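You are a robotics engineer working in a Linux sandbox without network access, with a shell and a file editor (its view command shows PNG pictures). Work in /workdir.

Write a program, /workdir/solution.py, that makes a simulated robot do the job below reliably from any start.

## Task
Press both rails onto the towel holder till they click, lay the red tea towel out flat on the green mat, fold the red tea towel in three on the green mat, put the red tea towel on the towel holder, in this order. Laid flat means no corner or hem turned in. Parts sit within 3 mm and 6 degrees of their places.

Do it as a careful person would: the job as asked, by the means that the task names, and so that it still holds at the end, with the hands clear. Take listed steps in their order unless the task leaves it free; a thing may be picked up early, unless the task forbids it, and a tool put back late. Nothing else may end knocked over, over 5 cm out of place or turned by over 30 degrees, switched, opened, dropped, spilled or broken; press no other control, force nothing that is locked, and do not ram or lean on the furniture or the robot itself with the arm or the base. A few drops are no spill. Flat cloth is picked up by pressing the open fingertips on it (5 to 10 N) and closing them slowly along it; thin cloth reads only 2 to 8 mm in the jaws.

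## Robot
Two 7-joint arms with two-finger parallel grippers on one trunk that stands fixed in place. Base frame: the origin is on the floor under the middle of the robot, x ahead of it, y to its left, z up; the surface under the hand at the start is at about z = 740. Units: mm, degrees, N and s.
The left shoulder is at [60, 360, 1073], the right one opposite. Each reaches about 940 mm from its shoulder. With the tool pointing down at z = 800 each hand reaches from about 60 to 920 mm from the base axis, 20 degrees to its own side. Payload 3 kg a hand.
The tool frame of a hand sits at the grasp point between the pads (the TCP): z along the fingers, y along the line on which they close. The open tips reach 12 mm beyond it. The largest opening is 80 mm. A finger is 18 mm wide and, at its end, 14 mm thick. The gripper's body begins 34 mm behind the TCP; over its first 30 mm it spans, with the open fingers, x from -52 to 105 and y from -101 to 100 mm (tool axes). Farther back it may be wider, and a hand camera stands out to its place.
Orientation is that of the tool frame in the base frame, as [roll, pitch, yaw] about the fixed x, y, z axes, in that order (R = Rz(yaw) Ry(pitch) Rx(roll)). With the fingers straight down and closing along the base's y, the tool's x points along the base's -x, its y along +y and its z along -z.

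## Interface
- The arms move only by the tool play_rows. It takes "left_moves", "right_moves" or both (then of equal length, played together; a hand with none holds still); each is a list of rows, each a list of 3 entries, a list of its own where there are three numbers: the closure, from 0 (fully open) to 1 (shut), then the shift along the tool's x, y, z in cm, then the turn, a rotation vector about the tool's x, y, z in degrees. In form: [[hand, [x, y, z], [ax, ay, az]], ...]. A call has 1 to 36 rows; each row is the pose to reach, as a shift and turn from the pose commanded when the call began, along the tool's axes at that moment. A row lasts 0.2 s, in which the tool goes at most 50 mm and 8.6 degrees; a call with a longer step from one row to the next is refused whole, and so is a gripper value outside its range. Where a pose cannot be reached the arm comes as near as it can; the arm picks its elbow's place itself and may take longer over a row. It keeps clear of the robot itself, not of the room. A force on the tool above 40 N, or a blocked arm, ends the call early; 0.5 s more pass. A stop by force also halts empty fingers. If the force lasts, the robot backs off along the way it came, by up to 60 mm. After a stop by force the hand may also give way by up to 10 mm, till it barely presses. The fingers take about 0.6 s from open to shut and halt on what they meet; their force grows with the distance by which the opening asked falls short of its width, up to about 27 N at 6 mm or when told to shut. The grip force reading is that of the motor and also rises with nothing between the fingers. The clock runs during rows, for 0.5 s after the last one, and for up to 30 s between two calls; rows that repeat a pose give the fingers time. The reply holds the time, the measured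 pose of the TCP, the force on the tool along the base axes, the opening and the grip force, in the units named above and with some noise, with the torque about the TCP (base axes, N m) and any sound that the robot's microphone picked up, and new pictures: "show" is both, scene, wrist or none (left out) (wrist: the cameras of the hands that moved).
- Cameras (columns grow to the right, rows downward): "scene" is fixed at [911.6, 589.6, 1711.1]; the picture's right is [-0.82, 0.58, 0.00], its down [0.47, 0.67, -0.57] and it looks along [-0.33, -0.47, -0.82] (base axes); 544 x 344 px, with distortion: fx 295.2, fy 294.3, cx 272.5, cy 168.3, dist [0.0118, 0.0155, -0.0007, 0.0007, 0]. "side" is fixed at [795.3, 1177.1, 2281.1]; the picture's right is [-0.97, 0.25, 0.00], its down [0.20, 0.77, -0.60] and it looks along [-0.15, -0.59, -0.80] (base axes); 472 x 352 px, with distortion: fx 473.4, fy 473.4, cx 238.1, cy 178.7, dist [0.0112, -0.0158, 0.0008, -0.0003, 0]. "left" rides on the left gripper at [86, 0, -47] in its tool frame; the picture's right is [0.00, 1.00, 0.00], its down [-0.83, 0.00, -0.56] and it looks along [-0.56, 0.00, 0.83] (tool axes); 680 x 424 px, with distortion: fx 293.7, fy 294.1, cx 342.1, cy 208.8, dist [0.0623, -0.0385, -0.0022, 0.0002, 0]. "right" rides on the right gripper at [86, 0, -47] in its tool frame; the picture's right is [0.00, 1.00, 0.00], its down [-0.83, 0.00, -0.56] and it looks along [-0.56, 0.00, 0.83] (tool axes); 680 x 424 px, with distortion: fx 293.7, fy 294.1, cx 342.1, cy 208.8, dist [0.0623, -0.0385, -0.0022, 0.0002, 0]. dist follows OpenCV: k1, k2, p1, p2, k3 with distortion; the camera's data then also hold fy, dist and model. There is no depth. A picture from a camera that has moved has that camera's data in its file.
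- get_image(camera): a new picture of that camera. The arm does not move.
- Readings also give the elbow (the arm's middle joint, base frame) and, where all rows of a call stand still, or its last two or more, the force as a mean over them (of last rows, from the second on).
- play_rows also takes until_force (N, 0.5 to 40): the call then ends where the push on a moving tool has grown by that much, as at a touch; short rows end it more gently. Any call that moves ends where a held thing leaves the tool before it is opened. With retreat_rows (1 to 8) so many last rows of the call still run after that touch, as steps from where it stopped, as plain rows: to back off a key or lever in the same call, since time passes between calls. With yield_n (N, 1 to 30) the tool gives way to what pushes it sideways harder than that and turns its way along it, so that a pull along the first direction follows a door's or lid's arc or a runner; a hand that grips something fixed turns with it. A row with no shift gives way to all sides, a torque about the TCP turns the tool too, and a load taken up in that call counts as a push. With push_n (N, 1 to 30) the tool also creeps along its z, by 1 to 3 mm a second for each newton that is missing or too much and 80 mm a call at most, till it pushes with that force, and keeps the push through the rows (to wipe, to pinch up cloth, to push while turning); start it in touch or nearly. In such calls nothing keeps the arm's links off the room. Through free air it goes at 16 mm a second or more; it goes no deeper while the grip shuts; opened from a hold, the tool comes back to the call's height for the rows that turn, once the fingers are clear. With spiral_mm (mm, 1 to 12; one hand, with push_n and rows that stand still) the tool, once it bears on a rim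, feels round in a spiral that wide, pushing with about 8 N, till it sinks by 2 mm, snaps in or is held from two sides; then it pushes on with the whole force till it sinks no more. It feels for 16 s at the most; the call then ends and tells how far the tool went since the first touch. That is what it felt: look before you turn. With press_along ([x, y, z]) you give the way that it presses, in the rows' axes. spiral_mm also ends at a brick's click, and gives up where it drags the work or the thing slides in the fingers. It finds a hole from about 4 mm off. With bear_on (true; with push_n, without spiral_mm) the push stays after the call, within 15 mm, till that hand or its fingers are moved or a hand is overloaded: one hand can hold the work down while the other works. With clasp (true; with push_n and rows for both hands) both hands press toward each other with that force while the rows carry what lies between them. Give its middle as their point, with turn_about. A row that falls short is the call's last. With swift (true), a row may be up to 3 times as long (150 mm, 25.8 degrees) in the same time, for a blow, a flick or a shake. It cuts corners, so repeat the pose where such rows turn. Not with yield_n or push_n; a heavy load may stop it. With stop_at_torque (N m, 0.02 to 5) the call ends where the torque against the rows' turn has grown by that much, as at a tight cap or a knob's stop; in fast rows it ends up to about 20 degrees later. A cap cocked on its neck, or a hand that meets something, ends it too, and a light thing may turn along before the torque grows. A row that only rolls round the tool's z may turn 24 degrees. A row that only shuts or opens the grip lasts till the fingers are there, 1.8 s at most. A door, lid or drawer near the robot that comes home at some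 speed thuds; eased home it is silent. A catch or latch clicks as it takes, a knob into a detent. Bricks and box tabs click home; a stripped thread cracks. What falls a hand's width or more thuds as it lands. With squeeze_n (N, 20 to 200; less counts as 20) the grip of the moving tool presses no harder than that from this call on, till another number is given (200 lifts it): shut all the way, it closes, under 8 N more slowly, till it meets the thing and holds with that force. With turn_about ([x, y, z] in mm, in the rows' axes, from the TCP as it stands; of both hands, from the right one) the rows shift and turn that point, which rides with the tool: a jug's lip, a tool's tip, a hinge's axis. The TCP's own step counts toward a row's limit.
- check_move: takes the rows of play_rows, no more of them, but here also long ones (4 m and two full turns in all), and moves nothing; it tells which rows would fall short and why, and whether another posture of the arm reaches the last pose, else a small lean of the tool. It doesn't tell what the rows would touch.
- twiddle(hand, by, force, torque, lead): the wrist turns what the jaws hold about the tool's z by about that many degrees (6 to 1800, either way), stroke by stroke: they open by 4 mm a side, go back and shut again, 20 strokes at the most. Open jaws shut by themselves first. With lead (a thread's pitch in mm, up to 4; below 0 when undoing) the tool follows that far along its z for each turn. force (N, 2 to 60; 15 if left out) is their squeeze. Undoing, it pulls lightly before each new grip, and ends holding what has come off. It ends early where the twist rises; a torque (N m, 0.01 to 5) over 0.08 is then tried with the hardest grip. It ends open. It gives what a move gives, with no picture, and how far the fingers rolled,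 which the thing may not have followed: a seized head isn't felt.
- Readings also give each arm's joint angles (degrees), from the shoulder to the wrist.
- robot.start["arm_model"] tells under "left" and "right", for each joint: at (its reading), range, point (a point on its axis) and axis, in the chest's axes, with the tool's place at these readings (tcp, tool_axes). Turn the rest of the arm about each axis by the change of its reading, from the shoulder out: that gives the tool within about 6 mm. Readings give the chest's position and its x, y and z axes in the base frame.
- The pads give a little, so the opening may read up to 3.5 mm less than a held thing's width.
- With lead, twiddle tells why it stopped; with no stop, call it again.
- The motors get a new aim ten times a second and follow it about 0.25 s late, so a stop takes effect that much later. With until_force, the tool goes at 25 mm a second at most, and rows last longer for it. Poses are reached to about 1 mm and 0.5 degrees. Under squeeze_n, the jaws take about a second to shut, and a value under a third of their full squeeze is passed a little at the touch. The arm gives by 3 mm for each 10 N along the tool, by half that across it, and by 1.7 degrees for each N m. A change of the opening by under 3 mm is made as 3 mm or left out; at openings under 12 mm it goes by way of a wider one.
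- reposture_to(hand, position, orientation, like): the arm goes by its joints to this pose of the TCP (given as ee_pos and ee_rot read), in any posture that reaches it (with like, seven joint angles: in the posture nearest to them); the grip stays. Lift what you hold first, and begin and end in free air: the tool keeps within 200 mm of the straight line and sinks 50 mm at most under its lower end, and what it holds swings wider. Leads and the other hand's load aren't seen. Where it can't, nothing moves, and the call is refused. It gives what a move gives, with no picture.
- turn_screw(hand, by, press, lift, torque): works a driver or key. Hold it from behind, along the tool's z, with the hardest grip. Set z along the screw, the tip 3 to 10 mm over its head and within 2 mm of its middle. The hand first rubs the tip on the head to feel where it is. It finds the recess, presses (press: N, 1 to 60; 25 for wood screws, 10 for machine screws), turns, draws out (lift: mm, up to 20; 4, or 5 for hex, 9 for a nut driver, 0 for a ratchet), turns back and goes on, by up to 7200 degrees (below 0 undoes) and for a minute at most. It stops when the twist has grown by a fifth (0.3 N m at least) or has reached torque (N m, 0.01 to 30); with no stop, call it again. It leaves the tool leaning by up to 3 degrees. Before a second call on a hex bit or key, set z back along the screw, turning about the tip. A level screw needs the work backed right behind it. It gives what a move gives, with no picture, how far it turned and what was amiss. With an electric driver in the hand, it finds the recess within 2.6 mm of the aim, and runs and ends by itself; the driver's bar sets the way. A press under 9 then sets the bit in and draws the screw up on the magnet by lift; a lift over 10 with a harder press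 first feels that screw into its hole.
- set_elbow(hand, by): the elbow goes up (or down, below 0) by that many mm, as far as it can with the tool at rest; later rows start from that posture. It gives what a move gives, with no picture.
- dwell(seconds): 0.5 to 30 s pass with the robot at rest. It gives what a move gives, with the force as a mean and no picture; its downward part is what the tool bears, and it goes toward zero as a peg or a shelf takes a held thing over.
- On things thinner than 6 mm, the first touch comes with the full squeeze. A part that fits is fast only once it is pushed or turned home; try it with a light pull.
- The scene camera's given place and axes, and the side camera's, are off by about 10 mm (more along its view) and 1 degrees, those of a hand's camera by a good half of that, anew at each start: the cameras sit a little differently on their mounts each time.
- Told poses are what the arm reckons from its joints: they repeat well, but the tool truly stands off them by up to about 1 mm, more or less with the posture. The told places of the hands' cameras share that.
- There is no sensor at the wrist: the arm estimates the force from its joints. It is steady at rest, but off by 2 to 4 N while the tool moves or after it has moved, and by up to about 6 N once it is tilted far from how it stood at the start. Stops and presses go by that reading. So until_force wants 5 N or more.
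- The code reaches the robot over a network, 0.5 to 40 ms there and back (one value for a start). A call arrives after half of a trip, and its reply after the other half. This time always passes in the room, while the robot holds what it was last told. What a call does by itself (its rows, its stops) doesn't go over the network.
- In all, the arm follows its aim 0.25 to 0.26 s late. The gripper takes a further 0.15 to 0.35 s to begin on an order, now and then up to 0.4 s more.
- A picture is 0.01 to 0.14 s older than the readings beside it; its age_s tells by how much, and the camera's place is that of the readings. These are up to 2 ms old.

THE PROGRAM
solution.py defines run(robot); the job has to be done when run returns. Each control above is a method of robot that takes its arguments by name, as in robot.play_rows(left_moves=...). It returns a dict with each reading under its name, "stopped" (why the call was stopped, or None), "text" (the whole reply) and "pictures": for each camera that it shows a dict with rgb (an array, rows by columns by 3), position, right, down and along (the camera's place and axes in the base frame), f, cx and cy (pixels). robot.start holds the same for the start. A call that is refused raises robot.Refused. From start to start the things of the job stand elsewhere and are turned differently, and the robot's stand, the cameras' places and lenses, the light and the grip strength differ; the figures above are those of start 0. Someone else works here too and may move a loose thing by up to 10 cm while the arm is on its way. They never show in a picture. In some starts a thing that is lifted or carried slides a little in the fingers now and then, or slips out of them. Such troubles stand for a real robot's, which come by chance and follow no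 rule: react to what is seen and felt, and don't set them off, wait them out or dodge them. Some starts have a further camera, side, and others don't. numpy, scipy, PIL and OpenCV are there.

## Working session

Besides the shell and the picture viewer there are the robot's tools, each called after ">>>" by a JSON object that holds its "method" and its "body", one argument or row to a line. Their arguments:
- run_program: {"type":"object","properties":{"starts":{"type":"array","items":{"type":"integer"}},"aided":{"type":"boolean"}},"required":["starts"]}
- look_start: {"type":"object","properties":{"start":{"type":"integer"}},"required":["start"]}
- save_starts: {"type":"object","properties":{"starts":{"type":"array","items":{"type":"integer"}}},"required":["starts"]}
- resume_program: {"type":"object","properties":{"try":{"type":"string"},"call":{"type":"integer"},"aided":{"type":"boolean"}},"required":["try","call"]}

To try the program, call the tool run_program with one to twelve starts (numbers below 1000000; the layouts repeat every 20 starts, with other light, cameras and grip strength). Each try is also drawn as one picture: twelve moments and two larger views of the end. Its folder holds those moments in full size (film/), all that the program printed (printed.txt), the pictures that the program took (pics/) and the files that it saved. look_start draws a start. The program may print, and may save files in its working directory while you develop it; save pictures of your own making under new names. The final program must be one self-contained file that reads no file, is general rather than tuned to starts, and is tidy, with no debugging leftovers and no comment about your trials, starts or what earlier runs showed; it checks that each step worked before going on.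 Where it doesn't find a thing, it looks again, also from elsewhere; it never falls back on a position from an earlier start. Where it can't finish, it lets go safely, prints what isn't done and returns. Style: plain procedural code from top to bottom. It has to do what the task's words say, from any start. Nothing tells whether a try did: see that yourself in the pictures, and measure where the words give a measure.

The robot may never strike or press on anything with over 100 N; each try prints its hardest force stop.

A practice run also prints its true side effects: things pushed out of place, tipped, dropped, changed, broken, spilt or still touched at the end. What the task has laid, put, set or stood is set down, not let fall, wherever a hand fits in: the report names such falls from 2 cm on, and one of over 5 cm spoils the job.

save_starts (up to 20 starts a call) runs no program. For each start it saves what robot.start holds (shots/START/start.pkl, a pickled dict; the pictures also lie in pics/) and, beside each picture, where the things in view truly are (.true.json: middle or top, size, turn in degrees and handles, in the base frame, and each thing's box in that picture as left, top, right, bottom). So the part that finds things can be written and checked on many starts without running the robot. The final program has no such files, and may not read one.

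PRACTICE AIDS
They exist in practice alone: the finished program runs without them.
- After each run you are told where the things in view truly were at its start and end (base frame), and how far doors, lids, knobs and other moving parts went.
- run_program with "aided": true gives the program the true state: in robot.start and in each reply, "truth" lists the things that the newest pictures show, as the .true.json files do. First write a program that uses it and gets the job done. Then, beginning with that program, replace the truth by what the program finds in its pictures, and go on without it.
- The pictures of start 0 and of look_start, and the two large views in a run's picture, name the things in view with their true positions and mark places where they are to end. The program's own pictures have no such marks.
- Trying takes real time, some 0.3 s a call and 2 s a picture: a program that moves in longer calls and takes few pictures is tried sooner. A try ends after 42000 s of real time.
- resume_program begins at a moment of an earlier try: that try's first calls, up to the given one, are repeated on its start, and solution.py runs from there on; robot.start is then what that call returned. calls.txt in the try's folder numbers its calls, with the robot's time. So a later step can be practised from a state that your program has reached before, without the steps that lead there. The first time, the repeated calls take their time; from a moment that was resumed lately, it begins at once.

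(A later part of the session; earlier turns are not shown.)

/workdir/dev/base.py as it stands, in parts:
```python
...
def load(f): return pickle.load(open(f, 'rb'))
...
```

```bash
cd /workdir; nproc; free -g; cat dev/cam.py; cat dev/mont.py; cat dev/mont2.py; diff dev/base.py solution.py
```

```text
2
               total        used        free      shared  buff/cache   available
Mem:               3           0           3           0           0           3
Swap:              0           0           0
import numpy as np, cv2, pickle
def proj(pic, P):
    P = np.asarray(P, float).reshape(-1, 3)
    A = np.array([pic['right'], pic['down'], pic['along']], float)
    q = (P - pic['position']) @ A.T
    x, y = q[:, 0] / q[:, 2], q[:, 1] / q[:, 2]
    k1, k2, p1, p2, k3 = pic['dist']; r2 = x * x + y * y
    s = 1 + k1 * r2 + k2 * r2 ** 2 + k3 * r2 ** 3
    return np.c_[pic['f'] * (x * s + 2 * p1 * x * y + p2 * (r2 + 2 * x * x)) + pic['cx'], pic['fy'] * (y * s + p1 * (r2 + 2 * y * y) + 2 * p2 * x * y) + pic['cy']]
def load(f): return pickle.load(open(f, 'rb'))
import sys, glob, pickle, cv2, numpy as np, os
d = sys.argv[1]; cols = int(sys.argv[2]) if len(sys.argv) > 2 else 3; w = int(sys.argv[3]) if len(sys.argv) > 3 else 560
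pat = sys.argv[4:] or ['*']
fs = sorted(set(f for p in pat for f in glob.glob(f'{d}/{p}.pkl')), key=os.path.getmtime)
ims = []
for f in fs:
    im = pickle.load(open(f, 'rb'))['pic']['rgb'][..., ::-1]
    im = cv2.resize(im, (w, int(w * .63)), interpolation=cv2.INTER_AREA); cv2.putText(im, os.path.basename(f)[:-4], (3, 16), 0, .55, (0, 255, 255), 1); ims.append(im)
while len(ims) % cols: ims.append(ims[0] * 0)
cv2.imwrite('/tmp/a.png', np.vstack([np.hstack(ims[i:i + cols]) for i in range(0, len(ims), cols)]))
# usage: mont2.py runprefix width name1 name2 ...   (one row a start)
import sys, glob, pickle, cv2, numpy as np, os, re
w = int(sys.argv[2]); rows = []
ds = sorted([d for p in sys.argv[1].split(',') for d in glob.glob(f'runs/{p}*')], key=lambda d: (d.split('_')[0], int(re.findall(r'start(\d+)', d)[0])))
cells = []
for d in ds:
    for n in sys.argv[3:]:
        f = f'{d}/{n}.pkl'
        if os.path.exists(f): im = pickle.load(open(f, 'rb'))['pic']['rgb'][..., ::-1]
        elif os.path.exists(f'{d}/{n}.png'): im = cv2.imread(f'{d}/{n}.png')
        else: im = np.zeros((63, 100, 3), np.uint8)
        s = min(w / im.shape[1], w * .63 / im.shape[0]); im = cv2.resize(im, None, fx=s, fy=s, interpolation=cv2.INTER_AREA)
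        c = np.zeros((int(w * .63) + 1, w + 1, 3), np.uint8); c[:im.shape[0], :im.shape[1]] = im
        cv2.putText(c, d.split('start')[1] + ' ' + n, (3, 16), 0, .55, (0, 255, 255), 1); cells.append(c)
k = len(sys.argv) - 3; cols = k * max(1, 1850 // (w * k))
while len(cells) % cols: cells.append(cells[0] * 0)
cv2.imwrite('/tmp/a.png', np.vstack([np.hstack(cells[i:i + cols]) for i in range(0, len(cells), cols)]))
170a171,205
> def run(robot):
>     note(robot.start); m = np.array([570, 45.])
>     T = towel(robot, None, 'left'); C = np.array(T['own_corners'])[:, :2]
>     R = down(0)
>     pinch2(robot, dict(left=(C[2] + [-10, -42], R, [0, -28]), right=([660, -10], R, [0, 28])))
>     p, q = pose('left')[0], pose('right')[0]; w = (p[1] - q[1]) / 2; yc = m[1] + 25
>     def both(x, z, w=w, R=R): return ([x, yc + w, z], R), ([x, yc - w, z], R)
>     L, Rr = zip(((p + [-30, 0, 60], R), (q + [-30, 0, 60], R)), both(m[0] - 120, 1070), both(m[0] - 185, 1060))
>     stat(path(robot, left=L, right=Rr, step=40, hold=3)); towel(robot, 'a')
>     L, Rr = zip(both(m[0] + 100, 775), both(m[0] + 140, 757))
>     stat(path(robot, left=L, right=Rr, step=35)); towel(robot, 'b', 'left')
>     ways = {}
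>     for h, s in (('left', 1), ('right', -1)):
>         p, _ = pose(h); ways[h] = [(p, R, 1)] * 2 + [(p + [0, s * 7.5 * k, 0], R, 1 - k * .19) for k in (1, 2, 3, 4, 4, 4)]; G[h] = .24
>     stat(play(robot, ways, push_n=5))
>     p, q = pose('left')[0], pose('right')[0]
>     path(robot, left=[(p + [0, 0, 60], R), (*over([m[0] + 40, yc], 0, 380), 0)], right=[(q + [0, 0, 60], R), ([m[0] - 50, -300, 950], R)], step=48)
>     T = towel(robot, 'c', 'left'); C = np.array(T['own_corners'])[:, :2]
>     c = C.mean(0); y = c[1] - 75
>     move(robot, left=([c[0] + 130, y + 50, 900], down(0, -10)), step=48)
>     pinch2(robot, dict(left=([c[0] + 138, y], down(0, -10), [0, 0]), right=([c[0] - 138, y], down(0, -10), [0, 0])))
>     snap(robot, 'left', 'd')
>     p, q = pose('left')[0], pose('right')[0]
>     def both(dy, z, roll=0): return (P3(p[:2] + [0, dy], z), down(0, -10, roll)), (P3(q[:2] + [0, dy], z), down(0, -10, roll))
>     L, Rr = zip(both(0, 800), both(40, 878))
>     stat(path(robot, left=L, right=Rr, step=30)); T = towel(robot, 'e'); C = np.array(T['own_corners'])[:, :2]
>     end = C[:, 1].max() - y
>     L, Rr = zip(both(end - 110, 850, 8), both(end - 45, 790, 15), both(end - 22, 764, 15))
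>     stat(path(robot, left=L, right=Rr, step=25)); towel(robot, 'f')
>     ways = {}
>     for h in ('left', 'right'):
>         p, R = pose(h); ways[h] = [(p, R, .6)] * 2 + [(p + [0, 20, 3], R, .6), (p + [0, 45, 5], R, .6), (p + [0, 60, 30], R, .6), (p + [0, 60, 70], R, .6)]; G[h] = .6
>     stat(play(robot, ways))
>     path(robot, left=[([m[0], 450, 1000], down(0)), ([m[0], 450, 1000], down(0))], right=[([m[0] - 150, -50, 900], down(0)), (*over([m[0] + 40, 100], 0, 380), 0)], step=48)
>     towel(robot, 'g', 'right')
```

View /workdir/start0/pics/000_scene.png

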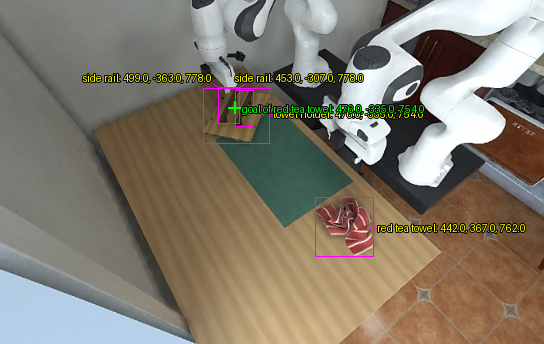

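```bash
cd /workdir; ls shots/0 shots/0/pics 2>/dev/null; cat shots/0/pics/*scene*.true.json 2>/dev/null | head -c 3500; ls runs/011_start7; ls runs/007_start0
```

```text
shots/0:
pics
start.pkl

shots/0/pics:
000_left.json
000_left.png
000_left.true.json
000_right.json
000_right.png
000_right.true.json
000_scene.json
000_scene.png
000_scene.true.json
000_side.json
000_side.png
000_side.true.json
{"time_s": 0.0, "things": [{"name": "towel holder", "centre": [476.0, -335.0, 754.0], "size": [220.0, 310.0, 28.0], "yaw": 130.0, "tilt": 0, "foot_top_z": [740.0, 768.0], "box": [203, 88, 269, 143]}, {"name": "side rail", "centre": [453.0, -307.0, 778.0], "size": [18.0, 220.0, 48.0], "yaw": 130.0, "tilt": 0, "foot_top_z": [754.0, 802.0], "box": [235, 90, 253, 126]}, {"name": "side rail", "centre": [499.0, -363.0, 778.0], "size": [18.0, 220.0, 48.0], "yaw": 130.0, "tilt": 0, "foot_top_z": [754.0, 802.0], "box": [218, 87, 239, 123]}, {"name": "red tea towel", "centre": [442.0, 367.0, 762.0], "corners": [[380.0, 301.0, 771.0], [506.0, 261.0, 742.0], [508.0, 469.0, 742.0], [438.0, 480.0, 743.0]], "top_z": 813.0, "own_corners": [[473.0, 348.0, 741.0], [506.0, 261.0, 742.0], [362.0, 409.0, 741.0], [508.0, 469.0, 742.0]], "lies_open": 0.21, "box": [315, 197, 373, 256]}, {"name": "green mat", "top": [470.0, -5.0, 740.0], "size": [510.0, 340.0], "yaw": -90.0}, {"name": "towel holder", "top": [476.0, -335.0, 754.0], "size": [180.0, 310.0], "yaw": 130.0}]}a.pkl
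b.pkl
c.pkl
calls.txt
d.pkl
e.pkl
f.pkl
film
film.png
g.pkl
pics
printed.txt
solution.py
calls.txt
film
film.png
l0.pkl
l1.pkl
l2.pkl
pics
printed.txt
r0.pkl
r1.pkl
r2.pkl
r3-1.pkl
r31.pkl
r4-1.pkl
r41.pkl
r5.pkl
r6.pkl
solution.py
text.txt
```

```bash
cd /workdir; python3 dev/mont.py runs/011_start7 4 460; cat runs/011_start7/printed.txt | head -30; sed -n 40,70p runs/011_start7/calls.txt | cut -c1-150
```

```text
None towel [[482.0, -53.0, 748.0], [644.0, -63.0, 743.0], [688.0, 378.0, 741.0], [485.0, 356.0, 771.0]] 0.78 774.0
pinch t112 l [680 308 754] F[0 1 8] w3.8 r [662  17 754] F[0 1 7] w2.9  []
 t115 l [ 386  215 1057] F[1 0 0] w3.1 r [ 385  -75 1056] F[ 0  1 -1] w2.6  []
a towel [[339.0, -143.0, 820.0], [367.0, -70.0, 1010.0], [396.0, 219.0, 1026.0], [363.0, 262.0, 826.0]] 0.21 1061.0
 t119 l [710 216 758] F[ 0 -1  0] w3.1 r [709 -74 757] F[0 0 0] w2.6  []
b towel [[457.0, -139.0, 761.0], [666.0, -74.0, 742.0], [721.0, 233.0, 741.0], [452.0, 275.0, 741.0]] 0.85 765.0
 t121 l [710 245 754] F[ 0 -4  5] w60.5 r [ 709 -104  753] F[-1  2  5] w61.0  []
c towel [[457.0, -141.0, 759.0], [675.0, -93.0, 742.0], [720.0, 274.0, 741.0], [448.0, 276.0, 741.0]] 0.92 763.0
pinch t134 l [714   1 756] F[1 0 7] w2.6 r [438   5 754] F[-3  1 10] w0.0  []
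 t137 l [713  42 874] F[ 0 -2 -1] w2.6 r [439  43 874] F[ 0  1 -1] w0.0  []
e towel [[552.0, -133.0, 741.0], [700.0, 37.0, 745.0], [703.0, 277.0, 741.0], [430.0, 232.0, 741.0]] 0.74 876.0
 t140 l [715 252 764] F[0 1 1] w2.9 r [438 257 765] F[ 0  0 -1] w0.0  []
f towel [[651.0, -28.0, 741.0], [726.0, 154.0, 746.0], [694.0, 313.0, 741.0], [432.0, 224.0, 741.0]] 0.57 776.0
 t142 l [715 312 834] F[ 0  1 -1] w31.7 r [438 317 836] F[0 0 1] w31.9  []
g towel [[650.0, -30.0, 741.0], [730.0, 160.0, 749.0], [692.0, 312.0, 741.0], [433.0, 225.0, 741.0]] 0.57 770.0
40 111.6 s play_rows
41 115.4 s play_rows
42 115.4 s get_image
43 119.0 s play_rows
44 119.0 s get_image
45 121.2 s play_rows
46 123.8 s play_rows
47 123.8 s get_image
48 125.6 s play_rows
49 128.3 s play_rows
50 134.4 s play_rows
51 134.4 s get_image
52 136.7 s play_rows
53 136.8 s get_image
54 139.7 s play_rows
55 139.7 s get_image
56 142.0 s play_rows
57 145.9 s play_rows
58 145.9 s get_image
```

View /tmp/a.png

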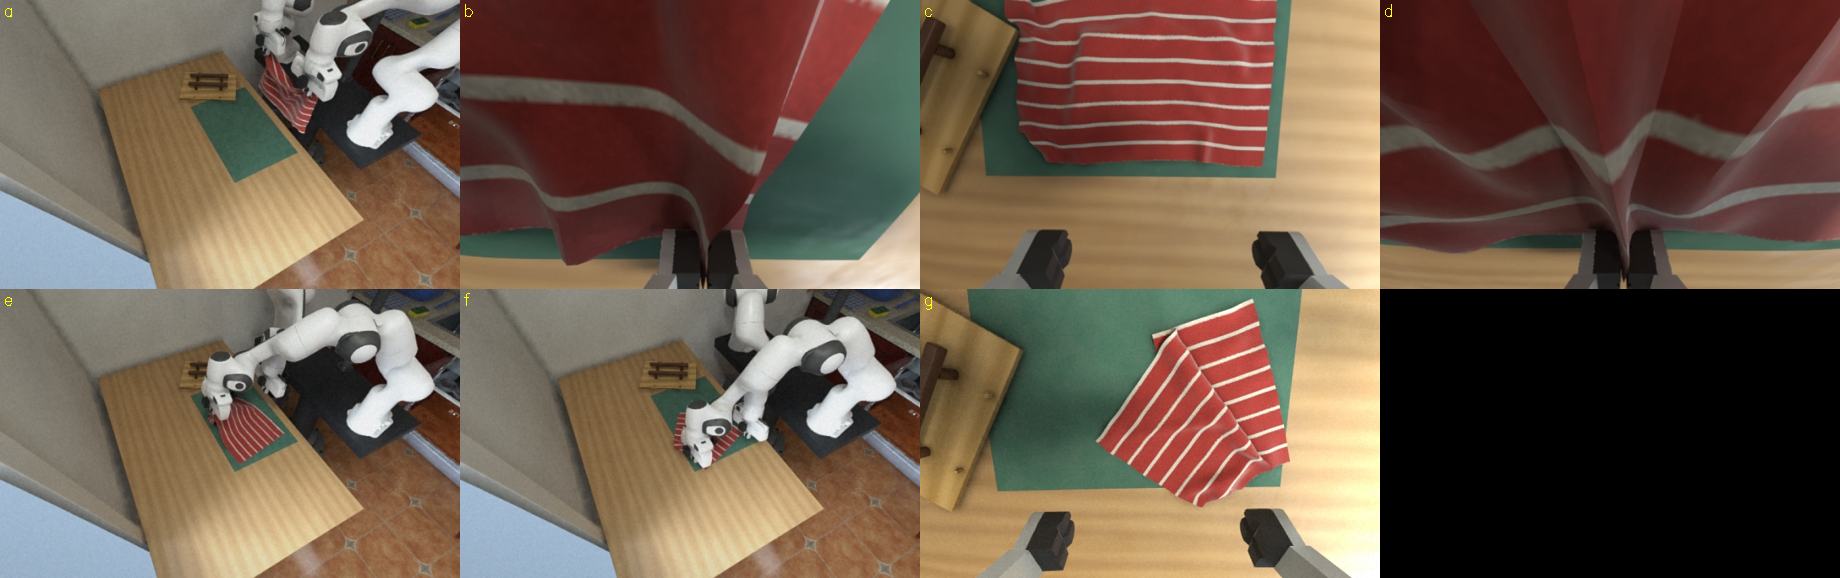

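```bash
cd /workdir; python3 dev/mont.py runs/007_start0 4 460; sed -n '/^def run/,$p' runs/007_start0/solution.py
```

```text
def run(robot):
    note(robot.start)
    move(robot, right=over([560, -300], 0, 460, 34), left=over([560, 230], 0, 460, 34), step=48, hold=1)
    r = snap(robot, 'right', 'r0'); snap(robot, 'left', 'l0')
    H = thing(r, 'towel holder')[0]; m = np.array(thing(r, 'green mat')[0]['top'])
    c = np.array(H['centre']); yaw = nearest_yaw(H['yaw'] + 90, 20)
    ya = nearest_yaw(yaw + 90, 20)
    move(robot, right=over(c, ya, 300, 25), left=over(m + [0, 150, 0], -60, 330, 20), step=48, hold=1)
    snap(robot, 'right', 'r1'); snap(robot, 'left', 'l1')
    move(robot, right=over(c, yaw, 330, 30), left=over(m + [0, 200, 0], 30, 300, 30), step=48, hold=1)
    snap(robot, 'right', 'r2'); snap(robot, 'left', 'l2')
    u = np.r_[dirv(yaw), 0]; v = np.r_[dirv(yaw + 90), 0]; R = down(yaw)
    for s in (1, -1):
        a = c + 36 * s * v; a[2] = 793; b = c + 101 * s * v; b[2] = 793
        move(robot, right=(a + [0, 0, 90], R, .45), step=48, hold=1); snap(robot, 'right', 'r3%d' % s)
        move(robot, right=(a, R), step=30)
        short(move(robot, right=(a, R, 1), hold=2))
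        short(path(robot, right=[(a + [0, 0, 20], R), (b + [0, 0, 20], R)], step=20, hold=1)); snap(robot, 'right', 'r4%d' % s)
        short(move(robot, right=(b - [0, 0, 3], R), step=4, until_force=7))
        p, _ = pose('right')
        r = play(robot, {'right': [(p, R, 1)] * 5}, push_n=28, spiral_mm=4); short(r)
        if s == 1: open('text.txt', 'w').write(r['text'])
        release(robot, 'right', 45, 60)
    r = snap(robot, 'right', 'r5')
    move(robot, right=over(c, yaw, 330, 30), step=48, hold=1); r = snap(robot, 'right', 'r6')
    print([(x['centre'], x['yaw']) for x in r['truth'] if 'centre' in x and 'yaw' in x])
    a = c + 101 * v; a[2] = 793
    path(robot, right=[(a + [0, 0, 60], R, .45), (a, R)], step=40); move(robot, right=(a, R, 1), hold=2)
    short(move(robot, right=(a + [0, -35, 0], R), step=10)); short(move(robot, right=(a + [0, -70, 0], R), step=10))
    release(robot, 'right', 45, 60)
```

View /tmp/a.png

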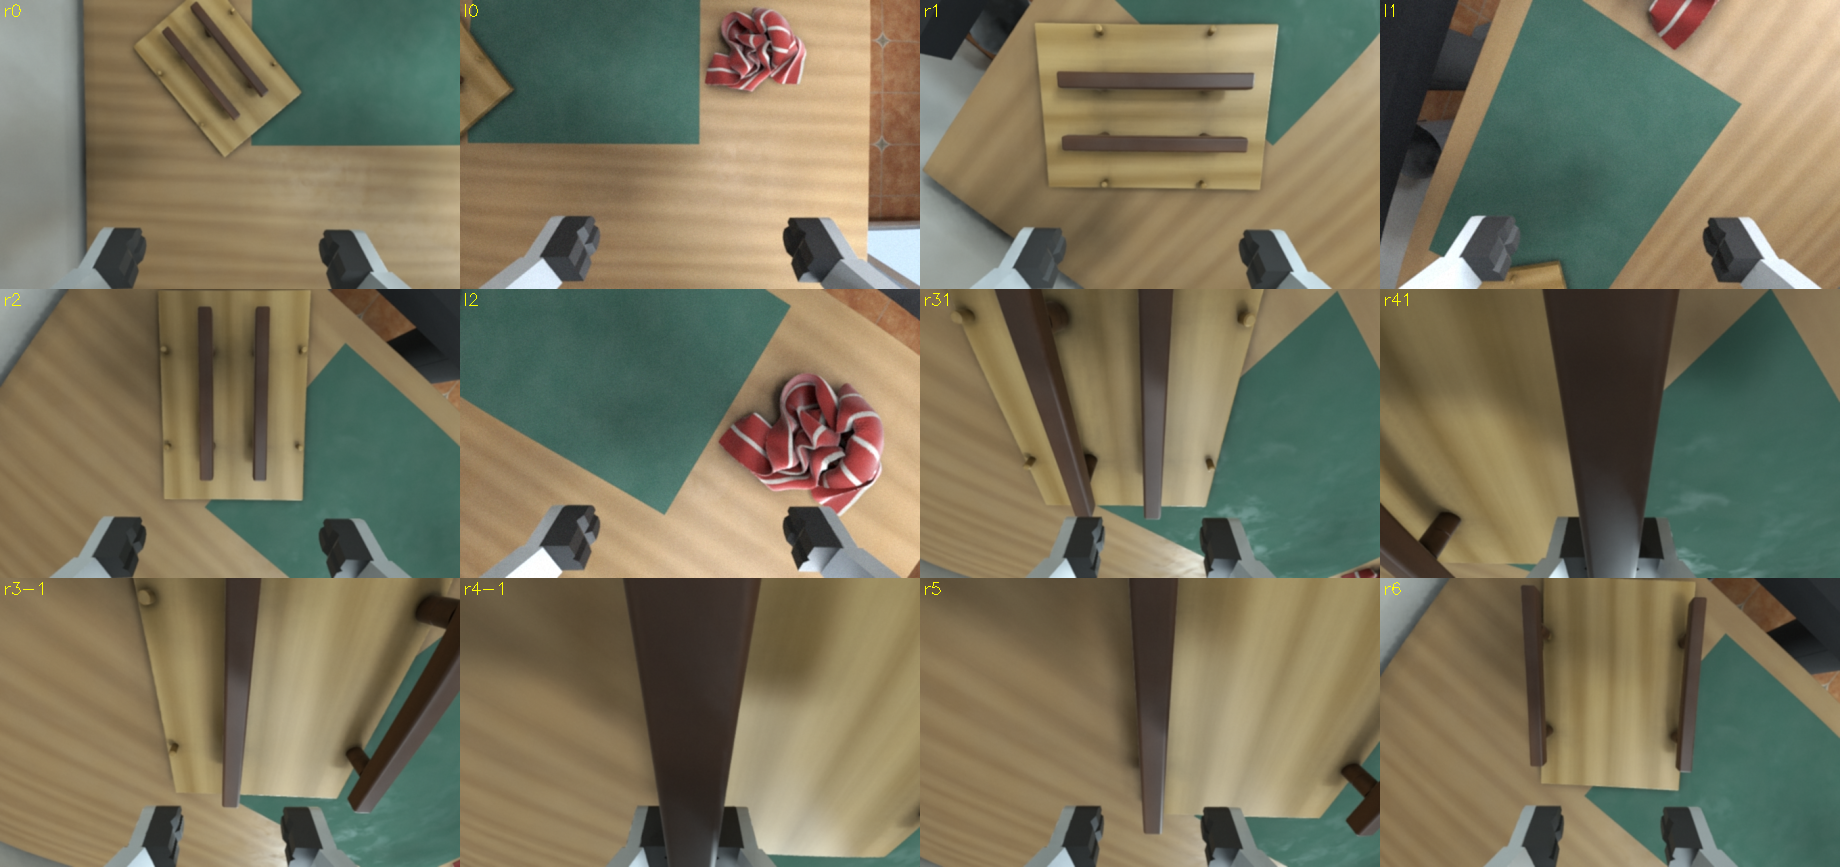

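```bash
cd /workdir; python3 dev/mont2.py 007 300 r0 r1 r6
```

```text
(no output)
```

View /tmp/a.png

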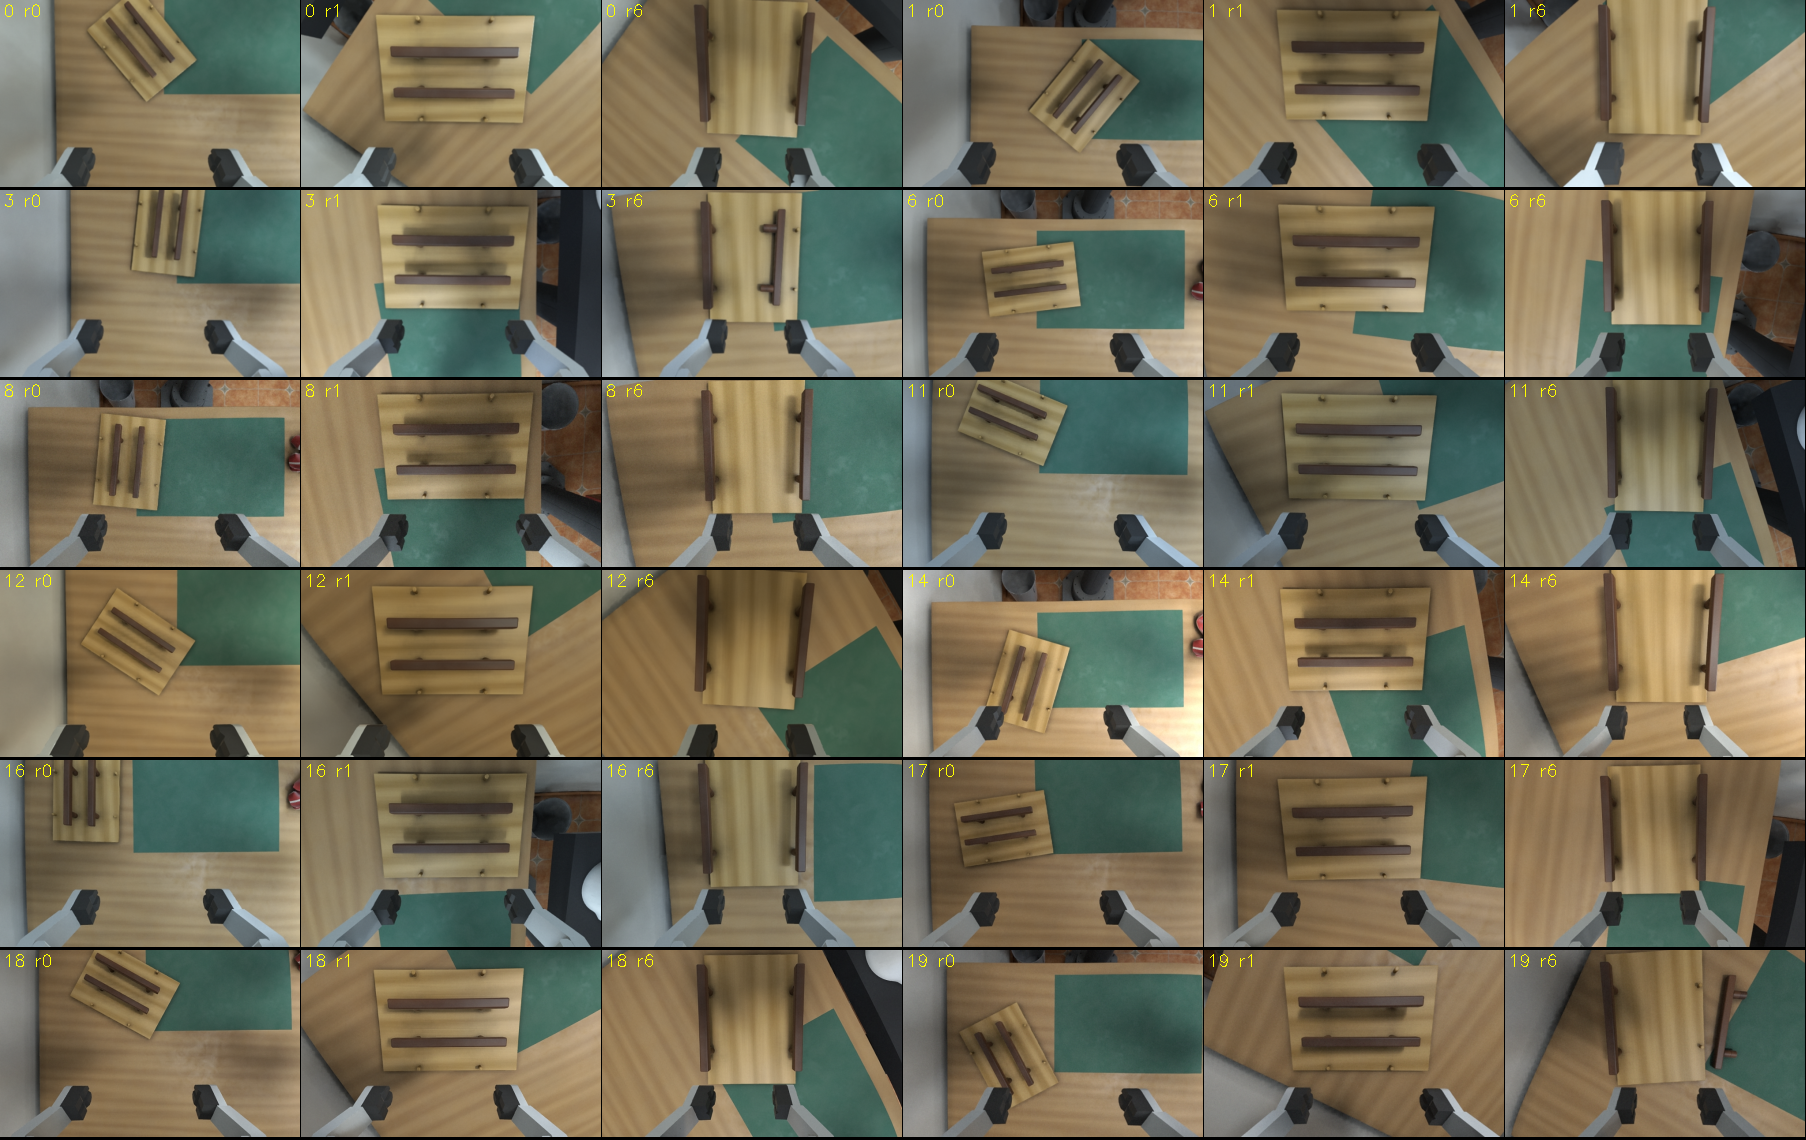

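```bash
cd /workdir; cat > /tmp/g.py <<'E'
import pickle, cv2, numpy as np
ims=[]
for s,n in [(0,'r0'),(1,'r1'),(11,'r0'),(12,'r6'),(14,'r0'),(16,'r1'),(19,'r6'),(3,'r6'),(17,'l0')]:
    im=pickle.load(open(f'runs/007_start{s}/{n}.pkl','rb'))['pic']['rgb'].astype(np.float32)
    L=np.log(cv2.GaussianBlur(im,(0,0),1.0)+4); G=2*L[...,1]-L[...,0]-L[...,2]
    v=cv2.applyColorMap(np.clip((G+.5)/1.4*255,0,255).astype(np.uint8),cv2.COLORMAP_TURBO); ims.append(cv2.resize(v,(510,318)))
cv2.imwrite('/tmp/a.png',np.vstack([np.hstack(ims[i:i+3]) for i in (0,3,6)]))
d=pickle.load(open('runs/007_start0/r1.pkl','rb')); print({k:v for k,v in d['pic'].items() if k!='rgb'})
E
python3 /tmp/g.py
```

```text
{'position': array([ 473.7, -333.2, 1042.6]), 'right': array([0.7616, 0.648 , 0.0022]), 'down': array([ 0.6392, -0.752 ,  0.1614]), 'along': array([ 0.1063, -0.1215, -0.9869]), 'f': 293.7, 'cx': 342.1, 'cy': 208.8, 'fy': 294.1, 'dist': array([ 0.0623, -0.0385, -0.0022,  0.0002,  0.    ]), 'model': 'radial', 'age_s': 0.105}
```

View /tmp/a.png

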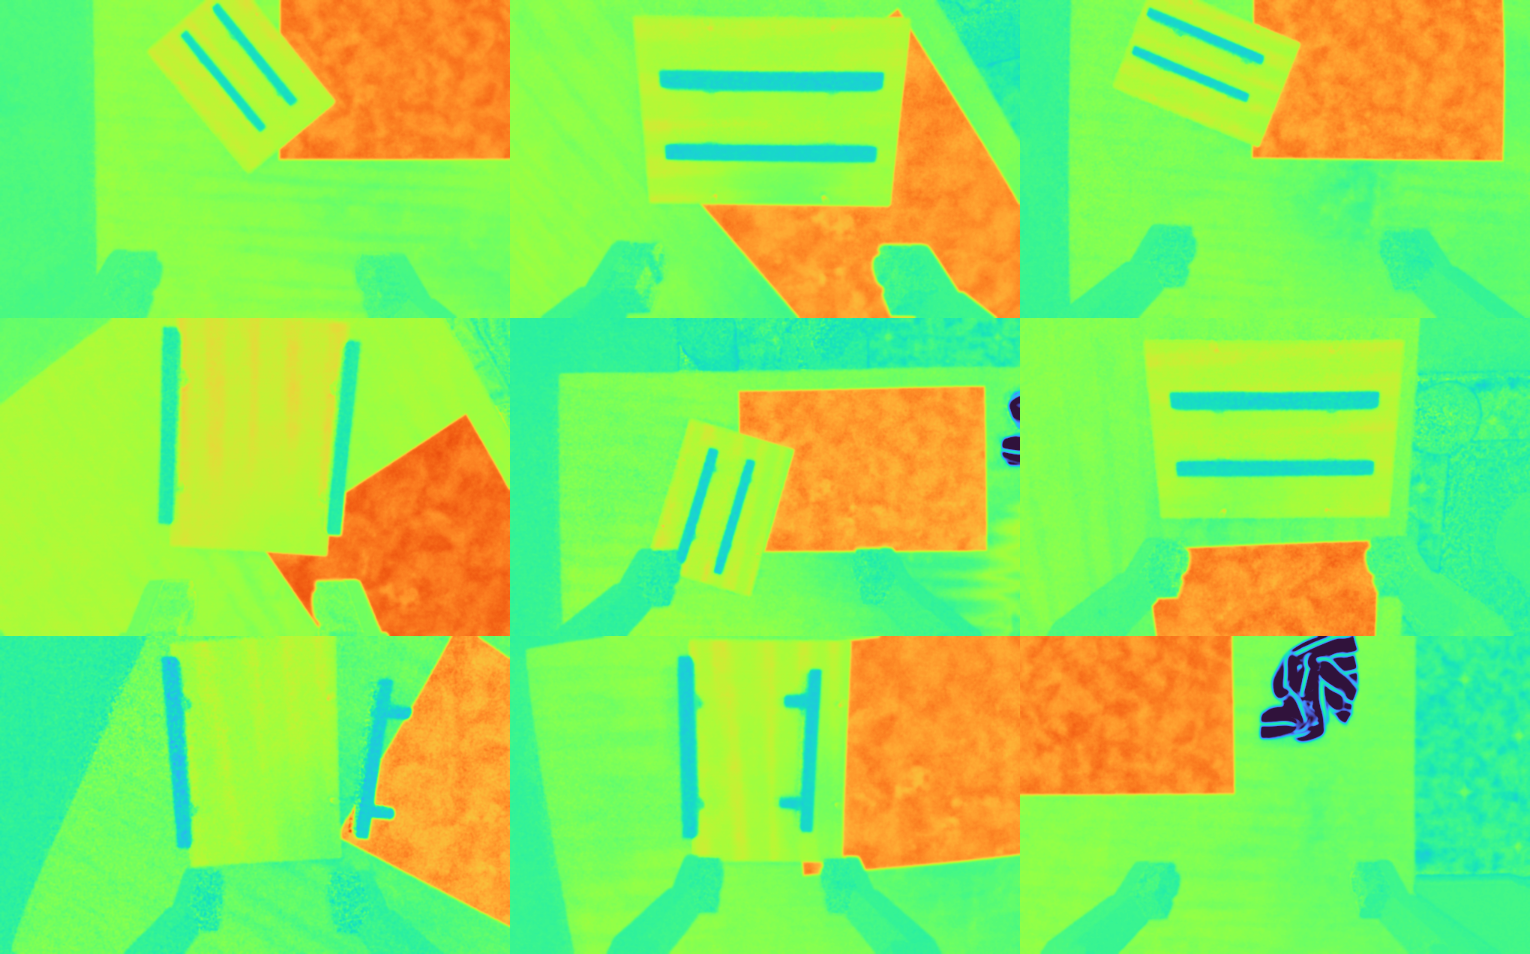

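```bash
cd /workdir; mkdir -p src; cat > src/10_head.py <<'E'
"""Mounts the rails on the towel holder, spreads and folds the tea towel, and lays it on the holder.

Lengths are in mm and angles in degrees, in the robot's base frame.
"""
import cv2
import numpy as np
from scipy.optimize import least_squares
from scipy.spatial.transform import Rotation

TABLE = 740.0
MAT = (340.0, 510.0, 0.0)           # sizes: along a thing's own axis, across it, height
BOARD = (310.0, 220.0, 14.0)
BAR = (220.0, 18.0, 18.0)
BOARD_TOP = TABLE + BOARD[2]
FOOT = 30.0                         # a rail's bar stands on two feet of this height
FOOT_ALONG = 68.0
SEAT = 100.0                        # from the holder's axis to a row of pegs
LONG, SHORT = 450.0, 280.0          # the towel's hems
HANDS = ('left', 'right')
SHOULDER = {'left': np.array([60.0, 360.0]), 'right': np.array([60.0, -360.0])}

state = {}                          # latest readings, grip orders and camera corrections


# ---------------------------------------------------------------- geometry

def unit(v):
    v = np.asarray(v, float)
    return v / max(np.linalg.norm(v), 1e-9)


def heading(v):
    return float(np.degrees(np.arctan2(v[1], v[0])))


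def way(angle):
    return np.array([np.cos(np.radians(angle)), np.sin(np.radians(angle))])


def nearest_turn(angle, wanted, period=180):
    return (angle - wanted + period / 2) % period - period / 2 + wanted


def at(xy, z):
    return np.array([xy[0], xy[1], z], float)


def down(yaw=0.0, pitch=0.0, roll=0.0):
    """Fingers down, the camera's side away from `yaw`; pitch tips the fingers back under the camera."""
    return Rotation.from_euler('ZYX', [yaw, pitch, roll], degrees=True).as_matrix() @ np.diag([-1.0, 1.0, -1.0])


E
cat > src/30_vision.py <<'E'
# ---------------------------------------------------------------- pictures

def camera(view, correction=None):
    """Place and axes of a hand camera, with the error of its mount taken out."""
    error = state['mount'][view['hand']] if correction is None else correction
    axes = np.array([view['right'], view['down'], view['along']], float)
    return view['position'] + error[:3] @ axes, Rotation.from_rotvec(error[3:], degrees=True).as_matrix() @ axes


def project(view, points, correction=None):
    place, axes = camera(view, correction)
    q = (np.reshape(points, (-1, 3)) - place) @ axes.T
    depth = np.maximum(q[:, 2], 0.5 * np.linalg.norm(q, axis=1))
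    x, y = q[:, 0] / depth, q[:, 1] / depth
    k1, k2, p1, p2, k3 = view['dist']
    r2 = np.minimum(x * x + y * y, 2.2)
    stretch = 1 + k1 * r2 + k2 * r2 ** 2 + k3 * r2 ** 3
    u = view['f'] * (x * stretch + 2 * p1 * x * y + p2 * (r2 + 2 * x * x)) + view['cx']
    v = view['fy'] * (y * stretch + p1 * (r2 + 2 * y * y) + 2 * p2 * x * y) + view['cy']
    return np.where((depth > q[:, 2])[:, None], -99.0, np.c_[u, v])


def sample(image, pixels):
    pixels = np.asarray(pixels, np.float32)
    return cv2.remap(image, pixels[..., 0], pixels[..., 1], cv2.INTER_LINEAR,
                     borderMode=cv2.BORDER_CONSTANT, borderValue=(np.nan,) * 3)


def make_view(picture, hand, position, axes, width):
    """Adds `tint`, a green-against-magenta index that shade leaves alone, blank where the fingers show."""
    view = dict(picture, hand=hand)
    view.setdefault('fy', view['f'])
    view.setdefault('dist', np.zeros(5))
    logs = np.log(cv2.GaussianBlur(np.asarray(view['rgb'], np.float32), (0, 0), 0.7) + 4)
    hidden = np.zeros(logs.shape[:2], np.uint8)
    for side in (1, -1):
        finger = np.array([[x, side * (width / 2 + y), z] for x in (-12, 14) for y, z in
                           ((-3, 15), (17, 15), (-3, -36), (34, -36))])
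        hull = cv2.convexHull(project(view, position + finger @ axes.T).astype(np.int32))
        cv2.fillConvexPoly(hidden, hull, 1)
    logs[cv2.dilate(hidden, np.ones((31, 31))) > 0] = np.nan
    view['logs'] = logs
    view['tint'] = 2 * logs[..., 1] - logs[..., 0] - logs[..., 2]
    return view


def plan_grid(low, high, step):
    xs, ys = np.arange(low[0], high[0], step), np.arange(low[1], high[1], step)
    return np.stack(np.meshgrid(xs, ys, indexing='ij'), -1)


def plan(view, layer, grid, z):
    """A layer of the picture as seen from straight above, true for what lies at height z."""
    points = np.concatenate([grid, np.full(grid.shape[:2] + (1,), z)], -1)
    return sample(view[layer], project(view, points).reshape(grid.shape))


def disc(size):
    return cv2.getStructuringElement(cv2.MORPH_ELLIPSE, (size, size))


def blobs(mask, least):
    """Masks of the connected patches of at least that many cells, the largest first."""
    count, labels, stats, _ = cv2.connectedComponentsWithStats(mask.astype(np.uint8))
    order = sorted(range(1, count), key=lambda k: -stats[k, 4])
    return [labels == k for k in order if stats[k, 4] >= least]


def learn_tints(view):
    """Notes the tints of table and mat, which set the scale for this camera."""
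    tint = plan(view, 'tint', plan_grid((330, -500), (780, 500), 5), TABLE)
    tint = tint[np.isfinite(tint)]
    green = np.percentile(tint, 93)
    wood = tint[(tint < green - 0.38) & (tint > green - 0.95)]
    if len(wood) < 0.1 * len(tint) or np.mean(tint > green - 0.15) < 0.08:
        return False
    state['tints'][view['hand']] = np.percentile(wood, 40), np.median(tint[tint > green - 0.2])
    return True


def levels(view, grid, z):
    """Tint from above on the scale of table 0 and mat 1: the board is 0.3, a rail -0.7, the towel -2."""
    wood, green = state['tints'][view['hand']]
    return (plan(view, 'tint', grid, z) - wood) / (green - wood)


# ---------------------------------------------------------------- rigid things

def make_box(xy, z, yaw, size, edge):
    """`edge` is 1 where the tint falls on leaving the thing, -1 where it rises, 0 where it may do either."""
    return {'xy': np.array(xy, float), 'z': z, 'yaw': yaw, 'size': np.array(size), 'edge': edge}


def box_points(box, local):
    turn = np.array([way(box['yaw']), way(box['yaw'] + 90)])
    return np.c_[box['xy'] + local[:, :2] @ turn, box['z'] + local[:, 2]]


def find_edges(view, box, reach):
    """Points of the box's outline, the pixels where the picture has an edge near them, and its normals."""
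    corners = np.array([[a, b, c] for a in (-.5, .5) for b in (-.5, .5) for c in (-.5, .5)]) * box['size']
    place, _ = camera(view)
    rays = box_points(box, corners) - place
    ring = corners[cv2.convexHull((1000 * rays[:, :2] / rays[:, 2:]).astype(np.float32), returnPoints=False)[:, 0]]
    local, onward = [], []
    for a, b in zip(ring, np.roll(ring, -1, 0)):
        length = np.linalg.norm(b - a)
        if length > 10 and abs(b[2] - a[2]) < 1:
            for s in np.linspace(5, length - 5, max(int(length / 7), 5)):
                local.append(a + (b - a) * s / length)
                onward.append((b - a) / length)
    local, onward = np.array(local), np.array(onward)
    pixels = project(view, box_points(box, local))
    along = project(view, box_points(box, local + onward)) - pixels
    along /= np.maximum(np.linalg.norm(along, axis=1, keepdims=True), 1e-9)
    normals = along[:, ::-1] * [1, -1]
    inward = project(view, box_points(box, 0.98 * local)) - pixels
    normals *= -np.sign(np.sum(normals * inward, 1, keepdims=True))
    steps = np.arange(-reach - 2, reach + 2.1, 0.5)
    profile = np.mean([sample(view['tint'], (pixels + k * along)[:, None] + steps[None, :, None] * normals[:, None])
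                       for k in (-2, -1, 0, 1, 2)], 0)
    fall = profile[:, :-6] - profile[:, 6:]
    fall = np.nan_to_num(fall * box['edge'] if box['edge'] else np.abs(fall))
    best = np.clip(fall.argmax(1), 1, fall.shape[1] - 2)
    rows = np.arange(len(best))
    before, peak, after = (fall[rows, best + k] for k in (-1, 0, 1))
    offset = steps[3:-3][best] + 0.25 * (before - after) / np.minimum(before - 2 * peak + after, -1e-6)
    wood, green = state['tints'][view['hand']]
    good = np.isfinite(profile).all(1) & (peak >= np.maximum(before, after))
    good &= peak > (0.3 if box['edge'] else 0.07) * (green - wood)
    if box['edge'] >= 0:
        good &= np.nan_to_num(profile).min(1) > wood - 0.35 * (green - wood)
    return local[good], (pixels + offset[:, None] * normals)[good], normals[good]


def fit_boxes(views, boxes, reaches, calibrate=False, free_height=False):
    """Moves the boxes, and the camera's mount if asked, till their outlines meet the edges in the views."""
    hand = views[0]['hand']
    for reach in reaches:
        seen = [(view, k) + find_edges(view, box, reach) for view in views for k, box in enumerate(boxes)]
        mount = state['mount'][hand]

        def moved(x, k):
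            box, change = boxes[k], x[6 + 5 * k:]
            return dict(box, xy=box['xy'] + change[:2], yaw=box['yaw'] + change[2],
                        z=box['z'] + change[3] * free_height)

        def misses(x, view, k, local, pixels, normals):
            shown = project(view, box_points(moved(x, k), local), mount + x[:6] * calibrate)
            return np.sum((shown - pixels) * normals, 1) + x[10 + 5 * k]

        def residuals(x):
            priors = [(mount + x[:6]) * calibrate / [5, 5, 5, 0.6, 0.6, 0.6], x * 0.01, x[10::5]]
            return np.concatenate([misses(x, *s) for s in seen] + priors)

        x = least_squares(residuals, np.zeros(6 + 5 * len(boxes)), loss='cauchy', f_scale=max(reach / 6, 0.7),
                          max_nfev=25).x
        support = [sum(int(np.sum(np.abs(misses(x, *s)) < 1.5)) for s in seen if s[1] == k) for k in range(len(boxes))]
        fitted = [moved(x, k) for k in range(len(boxes))]
        for box, new, count in zip(boxes, fitted, support):
            box.update(new, support=count * 7 / (2 * len(views) * (box['size'][0] + box['size'][1])))
        state['mount'][hand] = mount + x[:6] * calibrate


def best_rectangle(inside, outside, grid, size, yaws):
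    """Place and yaw of the rectangle that has most `inside` just within its rim and most `outside` beyond it."""
    step = grid[1, 0, 0] - grid[0, 0, 0]
    half = int(np.hypot(size[0], size[1]) / 2 / step) + 8
    cells = plan_grid((-half, -half), (half + 1, half + 1), 1) * step
    best = (-np.inf, None, None)
    for yaw in yaws:
        beyond = np.maximum(np.abs(cells @ way(yaw)) - size[0] / 2, np.abs(cells @ way(yaw + 90)) - size[1] / 2)
        score = 0
        for image, band in ((inside, (beyond < 0) & (beyond > -20)), (outside, (beyond > 0) & (beyond < 20))):
            score = score + cv2.filter2D(np.nan_to_num(image).astype(np.float32), -1, band / band.sum(),
                                         borderType=cv2.BORDER_CONSTANT)
        cell = np.unravel_index(score.argmax(), score.shape)
        if score[cell] > best[0]:
            best = (score[cell], grid[cell], yaw)
    return best


def spot_mat(views):
    grid = plan_grid((150, -650), (950, 650), 5)
    green = np.clip(np.nansum([np.clip(4 * (levels(v, grid, TABLE) - 0.6), -1, 1) for v in views], 0), -1, 1)
    score, xy, yaw = best_rectangle(green, -green, grid, MAT, np.arange(-20, 21, 2.0))
    return make_box(xy, TABLE, yaw, MAT, 1) if score > 0.7 else None


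def spot_board(view):
    grid = plan_grid((150, -900), (1000, 350), 4)
    level = cv2.blur(levels(view, grid, BOARD_TOP), (2, 2))
    boardlike = np.clip((level - 0.14) / 0.12, -1, 1)
    boardlike[level < -0.3] = 0
    boardlike[level > 0.62] = -1
    score, xy, yaw = best_rectangle(boardlike, -boardlike, grid, BOARD, np.arange(0, 180, 3.0))
    return make_box(xy, BOARD_TOP - BOARD[2] / 2, yaw, BOARD, 0) if score > 0.45 else None


def spot_rails(view, around):
    """The rails' bars near a place; `feet` is the way to which a bar that lies on its side has its feet."""
    height = BOARD_TOP + FOOT + BAR[2] / 2
    grid = plan_grid(around - 330, around + 330, 1.5)
    level = levels(view, grid, height)
    dark = cv2.morphologyEx(((level < -0.33) & (level > -1.3)).astype(np.uint8), cv2.MORPH_OPEN, disc(5))
    rails = []
    for blob in blobs(dark, 800):
        bar = cv2.morphologyEx(blob.astype(np.uint8), cv2.MORPH_OPEN, disc(7)) > 0
        points = grid[bar]
        if not 600 < len(points) < 4200:
            continue
        axis = np.linalg.eigh(np.cov(points.T))[1][:, 1]
        side = np.array([-axis[1], axis[0]])
        along, across = points @ axis, points @ side
        if not 160 < np.ptp(along) < 250 or np.ptp(across) > 70:
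            continue
        place, _ = camera(view)
        xy = axis * (along.min() + along.max()) / 2 + side * np.median(across)
        scale = (BAR[0] + 3) / np.ptp(along)
        rail = make_box(place[:2] + (xy - place[:2]) * scale, place[2] + (height - place[2]) * scale,
                        heading(axis), BAR, -1)
        fit_boxes([view], [rail], (6, 3), free_height=True)
        rail['feet'] = side * np.sign(across.mean() - np.median(across))
        if rail['support'] > 0.5:
            rails.append(rail)
    return rails


E
cat > /tmp/t1.py <<'E'
import pickle, sys, time
exec(open('src/10_head.py').read()+open('src/30_vision.py').read())
np.set_printoptions(precision=1, suppress=True)
def V(s,n):
    d=pickle.load(open(f'runs/007_start{s}/{n}.pkl','rb')); h='right' if n[0]=='r' else 'left'; st=d['state']
    v=make_view(d['pic'],h,np.array(st[h+'_ee_pos']),Rotation.from_euler('xyz',st[h+'_ee_rot'],degrees=True).as_matrix(),st[h+'_width']); v['truth']=d['truth']; return v
def T(v,name): return [x for x in v['truth'] if x['name']==name]
for s in (0,1,3,6,8,11,12,14,16,17,18,19):
    t0=time.time()
    state.update(mount={h:np.zeros(6) for h in HANDS},tints={})
    r=[V(s,n) for n in ('r0','r1','r2')]; l=[V(s,n) for n in ('l0','l1','l2')]
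    ok=learn_tints(r[0]),learn_tints(l[0])
    mat=spot_mat([r[0],l[0]]); b0=spot_board(r[0]); b=spot_board(r[1])
    tm=np.array(T(r[0],'green mat')[0]['top'][:2]); tb=T(r[0],'towel holder')[0]
    e0=None if b0 is None else b0['xy']-tb['centre'][:2]
    fit_boxes(r,[mat,b],(16,8,4),calibrate=True)
    m2=dict(mat); fit_boxes(l,[m2],(16,8,4),calibrate=True)
    fit_boxes(r[2:],[b],(4,))
    out=[]
    for n in ('r2','r6'):
        v=V(s,n)
        for q in spot_rails(v,b['xy']):
            t=min(T(v,'side rail'),key=lambda t:np.linalg.norm(q['xy']-t['centre'][:2]))
            out.append('%s z%.0f'%(q['xy']-t['centre'][:2],q['z']))
    print(s,all(ok),'b0',e0,'mat',mat['xy']-tm,m2['xy']-tm,'board',b['xy']-tb['centre'][:2],'%.1f s%.2f'%(nearest_turn(b['yaw']-tb['yaw']-90,0),b['support']),*out,'%.0fs'%(time.time()-t0))
E
python3 /tmp/t1.py 2>&1 | tail -30
```

```text
Traceback (most recent call last):
  File "/tmp/t1.py", line 16, in <module>
    fit_boxes(r,[mat,b],(16,8,4),calibrate=True)
    ~~~~~~~~~^^^^^^^^^^^^^^^^^^^^^^^^^^^^^^^^^^^
  File "<string>", line 192, in fit_boxes
  File "<string>", line 153, in find_edges
TypeError: 'NoneType' object is not subscriptable
```

```bash
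cd /workdir; cat > /tmp/t2.py <<'E'
exec(open('/tmp/t1.py').read().split('for s in')[0])
s=0
state.update(mount={h:np.zeros(6) for h in HANDS},tints={})
r=[V(s,n) for n in ('r0','r1','r2')]; l=[V(s,n) for n in ('l0','l1','l2')]
print(learn_tints(r[0]),learn_tints(l[0]),state['tints'], np.isnan(r[0]['tint']).mean())
print(spot_mat([r[0],l[0]]), spot_board(r[1]))
grid = plan_grid((150, -900), (1000, 350), 4)
lv=levels(r[1],grid,754); print(np.isnan(lv).mean())
cv2.imwrite('/tmp/a.png',np.hstack([np.nan_to_num(cv2.resize(r[1]['tint'],(340,213))+.5)*180,np.nan_to_num(lv+1)*120]).astype(np.uint8))
E
python3 /tmp/t2.py
```

```text
True True {'right': (np.float32(0.13160764), np.float32(0.5393297)), 'left': (np.float32(0.073325425), np.float32(0.48677588))} 0.5820858768035516
{'xy': array([475.,  -5.]), 'z': 740.0, 'yaw': np.float64(0.0), 'size': array([340., 510.,   0.]), 'edge': 1} None
0.8961286354977576
```

```bash
cd /workdir; python3 - <<'E'
p='src/30_vision.py'; s=open(p).read()
s=s.replace("depth = np.maximum(q[:, 2], 0.5 * np.linalg.norm(q, axis=1))","depth = np.maximum(q[:, 2], 0.5 * np.hypot(q[:, 0], q[:, 1]) + 1e-6)")
s=s.replace("    return np.where((depth > q[:, 2])[:, None], -99.0, np.c_[u, v])","    return np.c_[u, v]")
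open(p,'w').write(s)
E
python3 /tmp/t1.py 2>&1 | tail -30
```

```text
Traceback (most recent call last):
  File "/tmp/t1.py", line 16, in <module>
    fit_boxes(r,[mat,b],(16,8,4),calibrate=True)
    ~~~~~~~~~^^^^^^^^^^^^^^^^^^^^^^^^^^^^^^^^^^^
  File "<string>", line 192, in fit_boxes
  File "<string>", line 153, in find_edges
TypeError: 'NoneType' object is not subscriptable
```

```bash
cd /workdir; python3 /tmp/t2.py
```

```text
True True {'right': (np.float32(0.14081559), np.float32(0.5393297)), 'left': (np.float32(0.0806679), np.float32(0.4835948))} 0.19599403440621532
{'xy': array([470.,  -5.]), 'z': 740.0, 'yaw': np.float64(0.0), 'size': array([340., 510.,   0.]), 'edge': 1} None
0.7941472048478303
```

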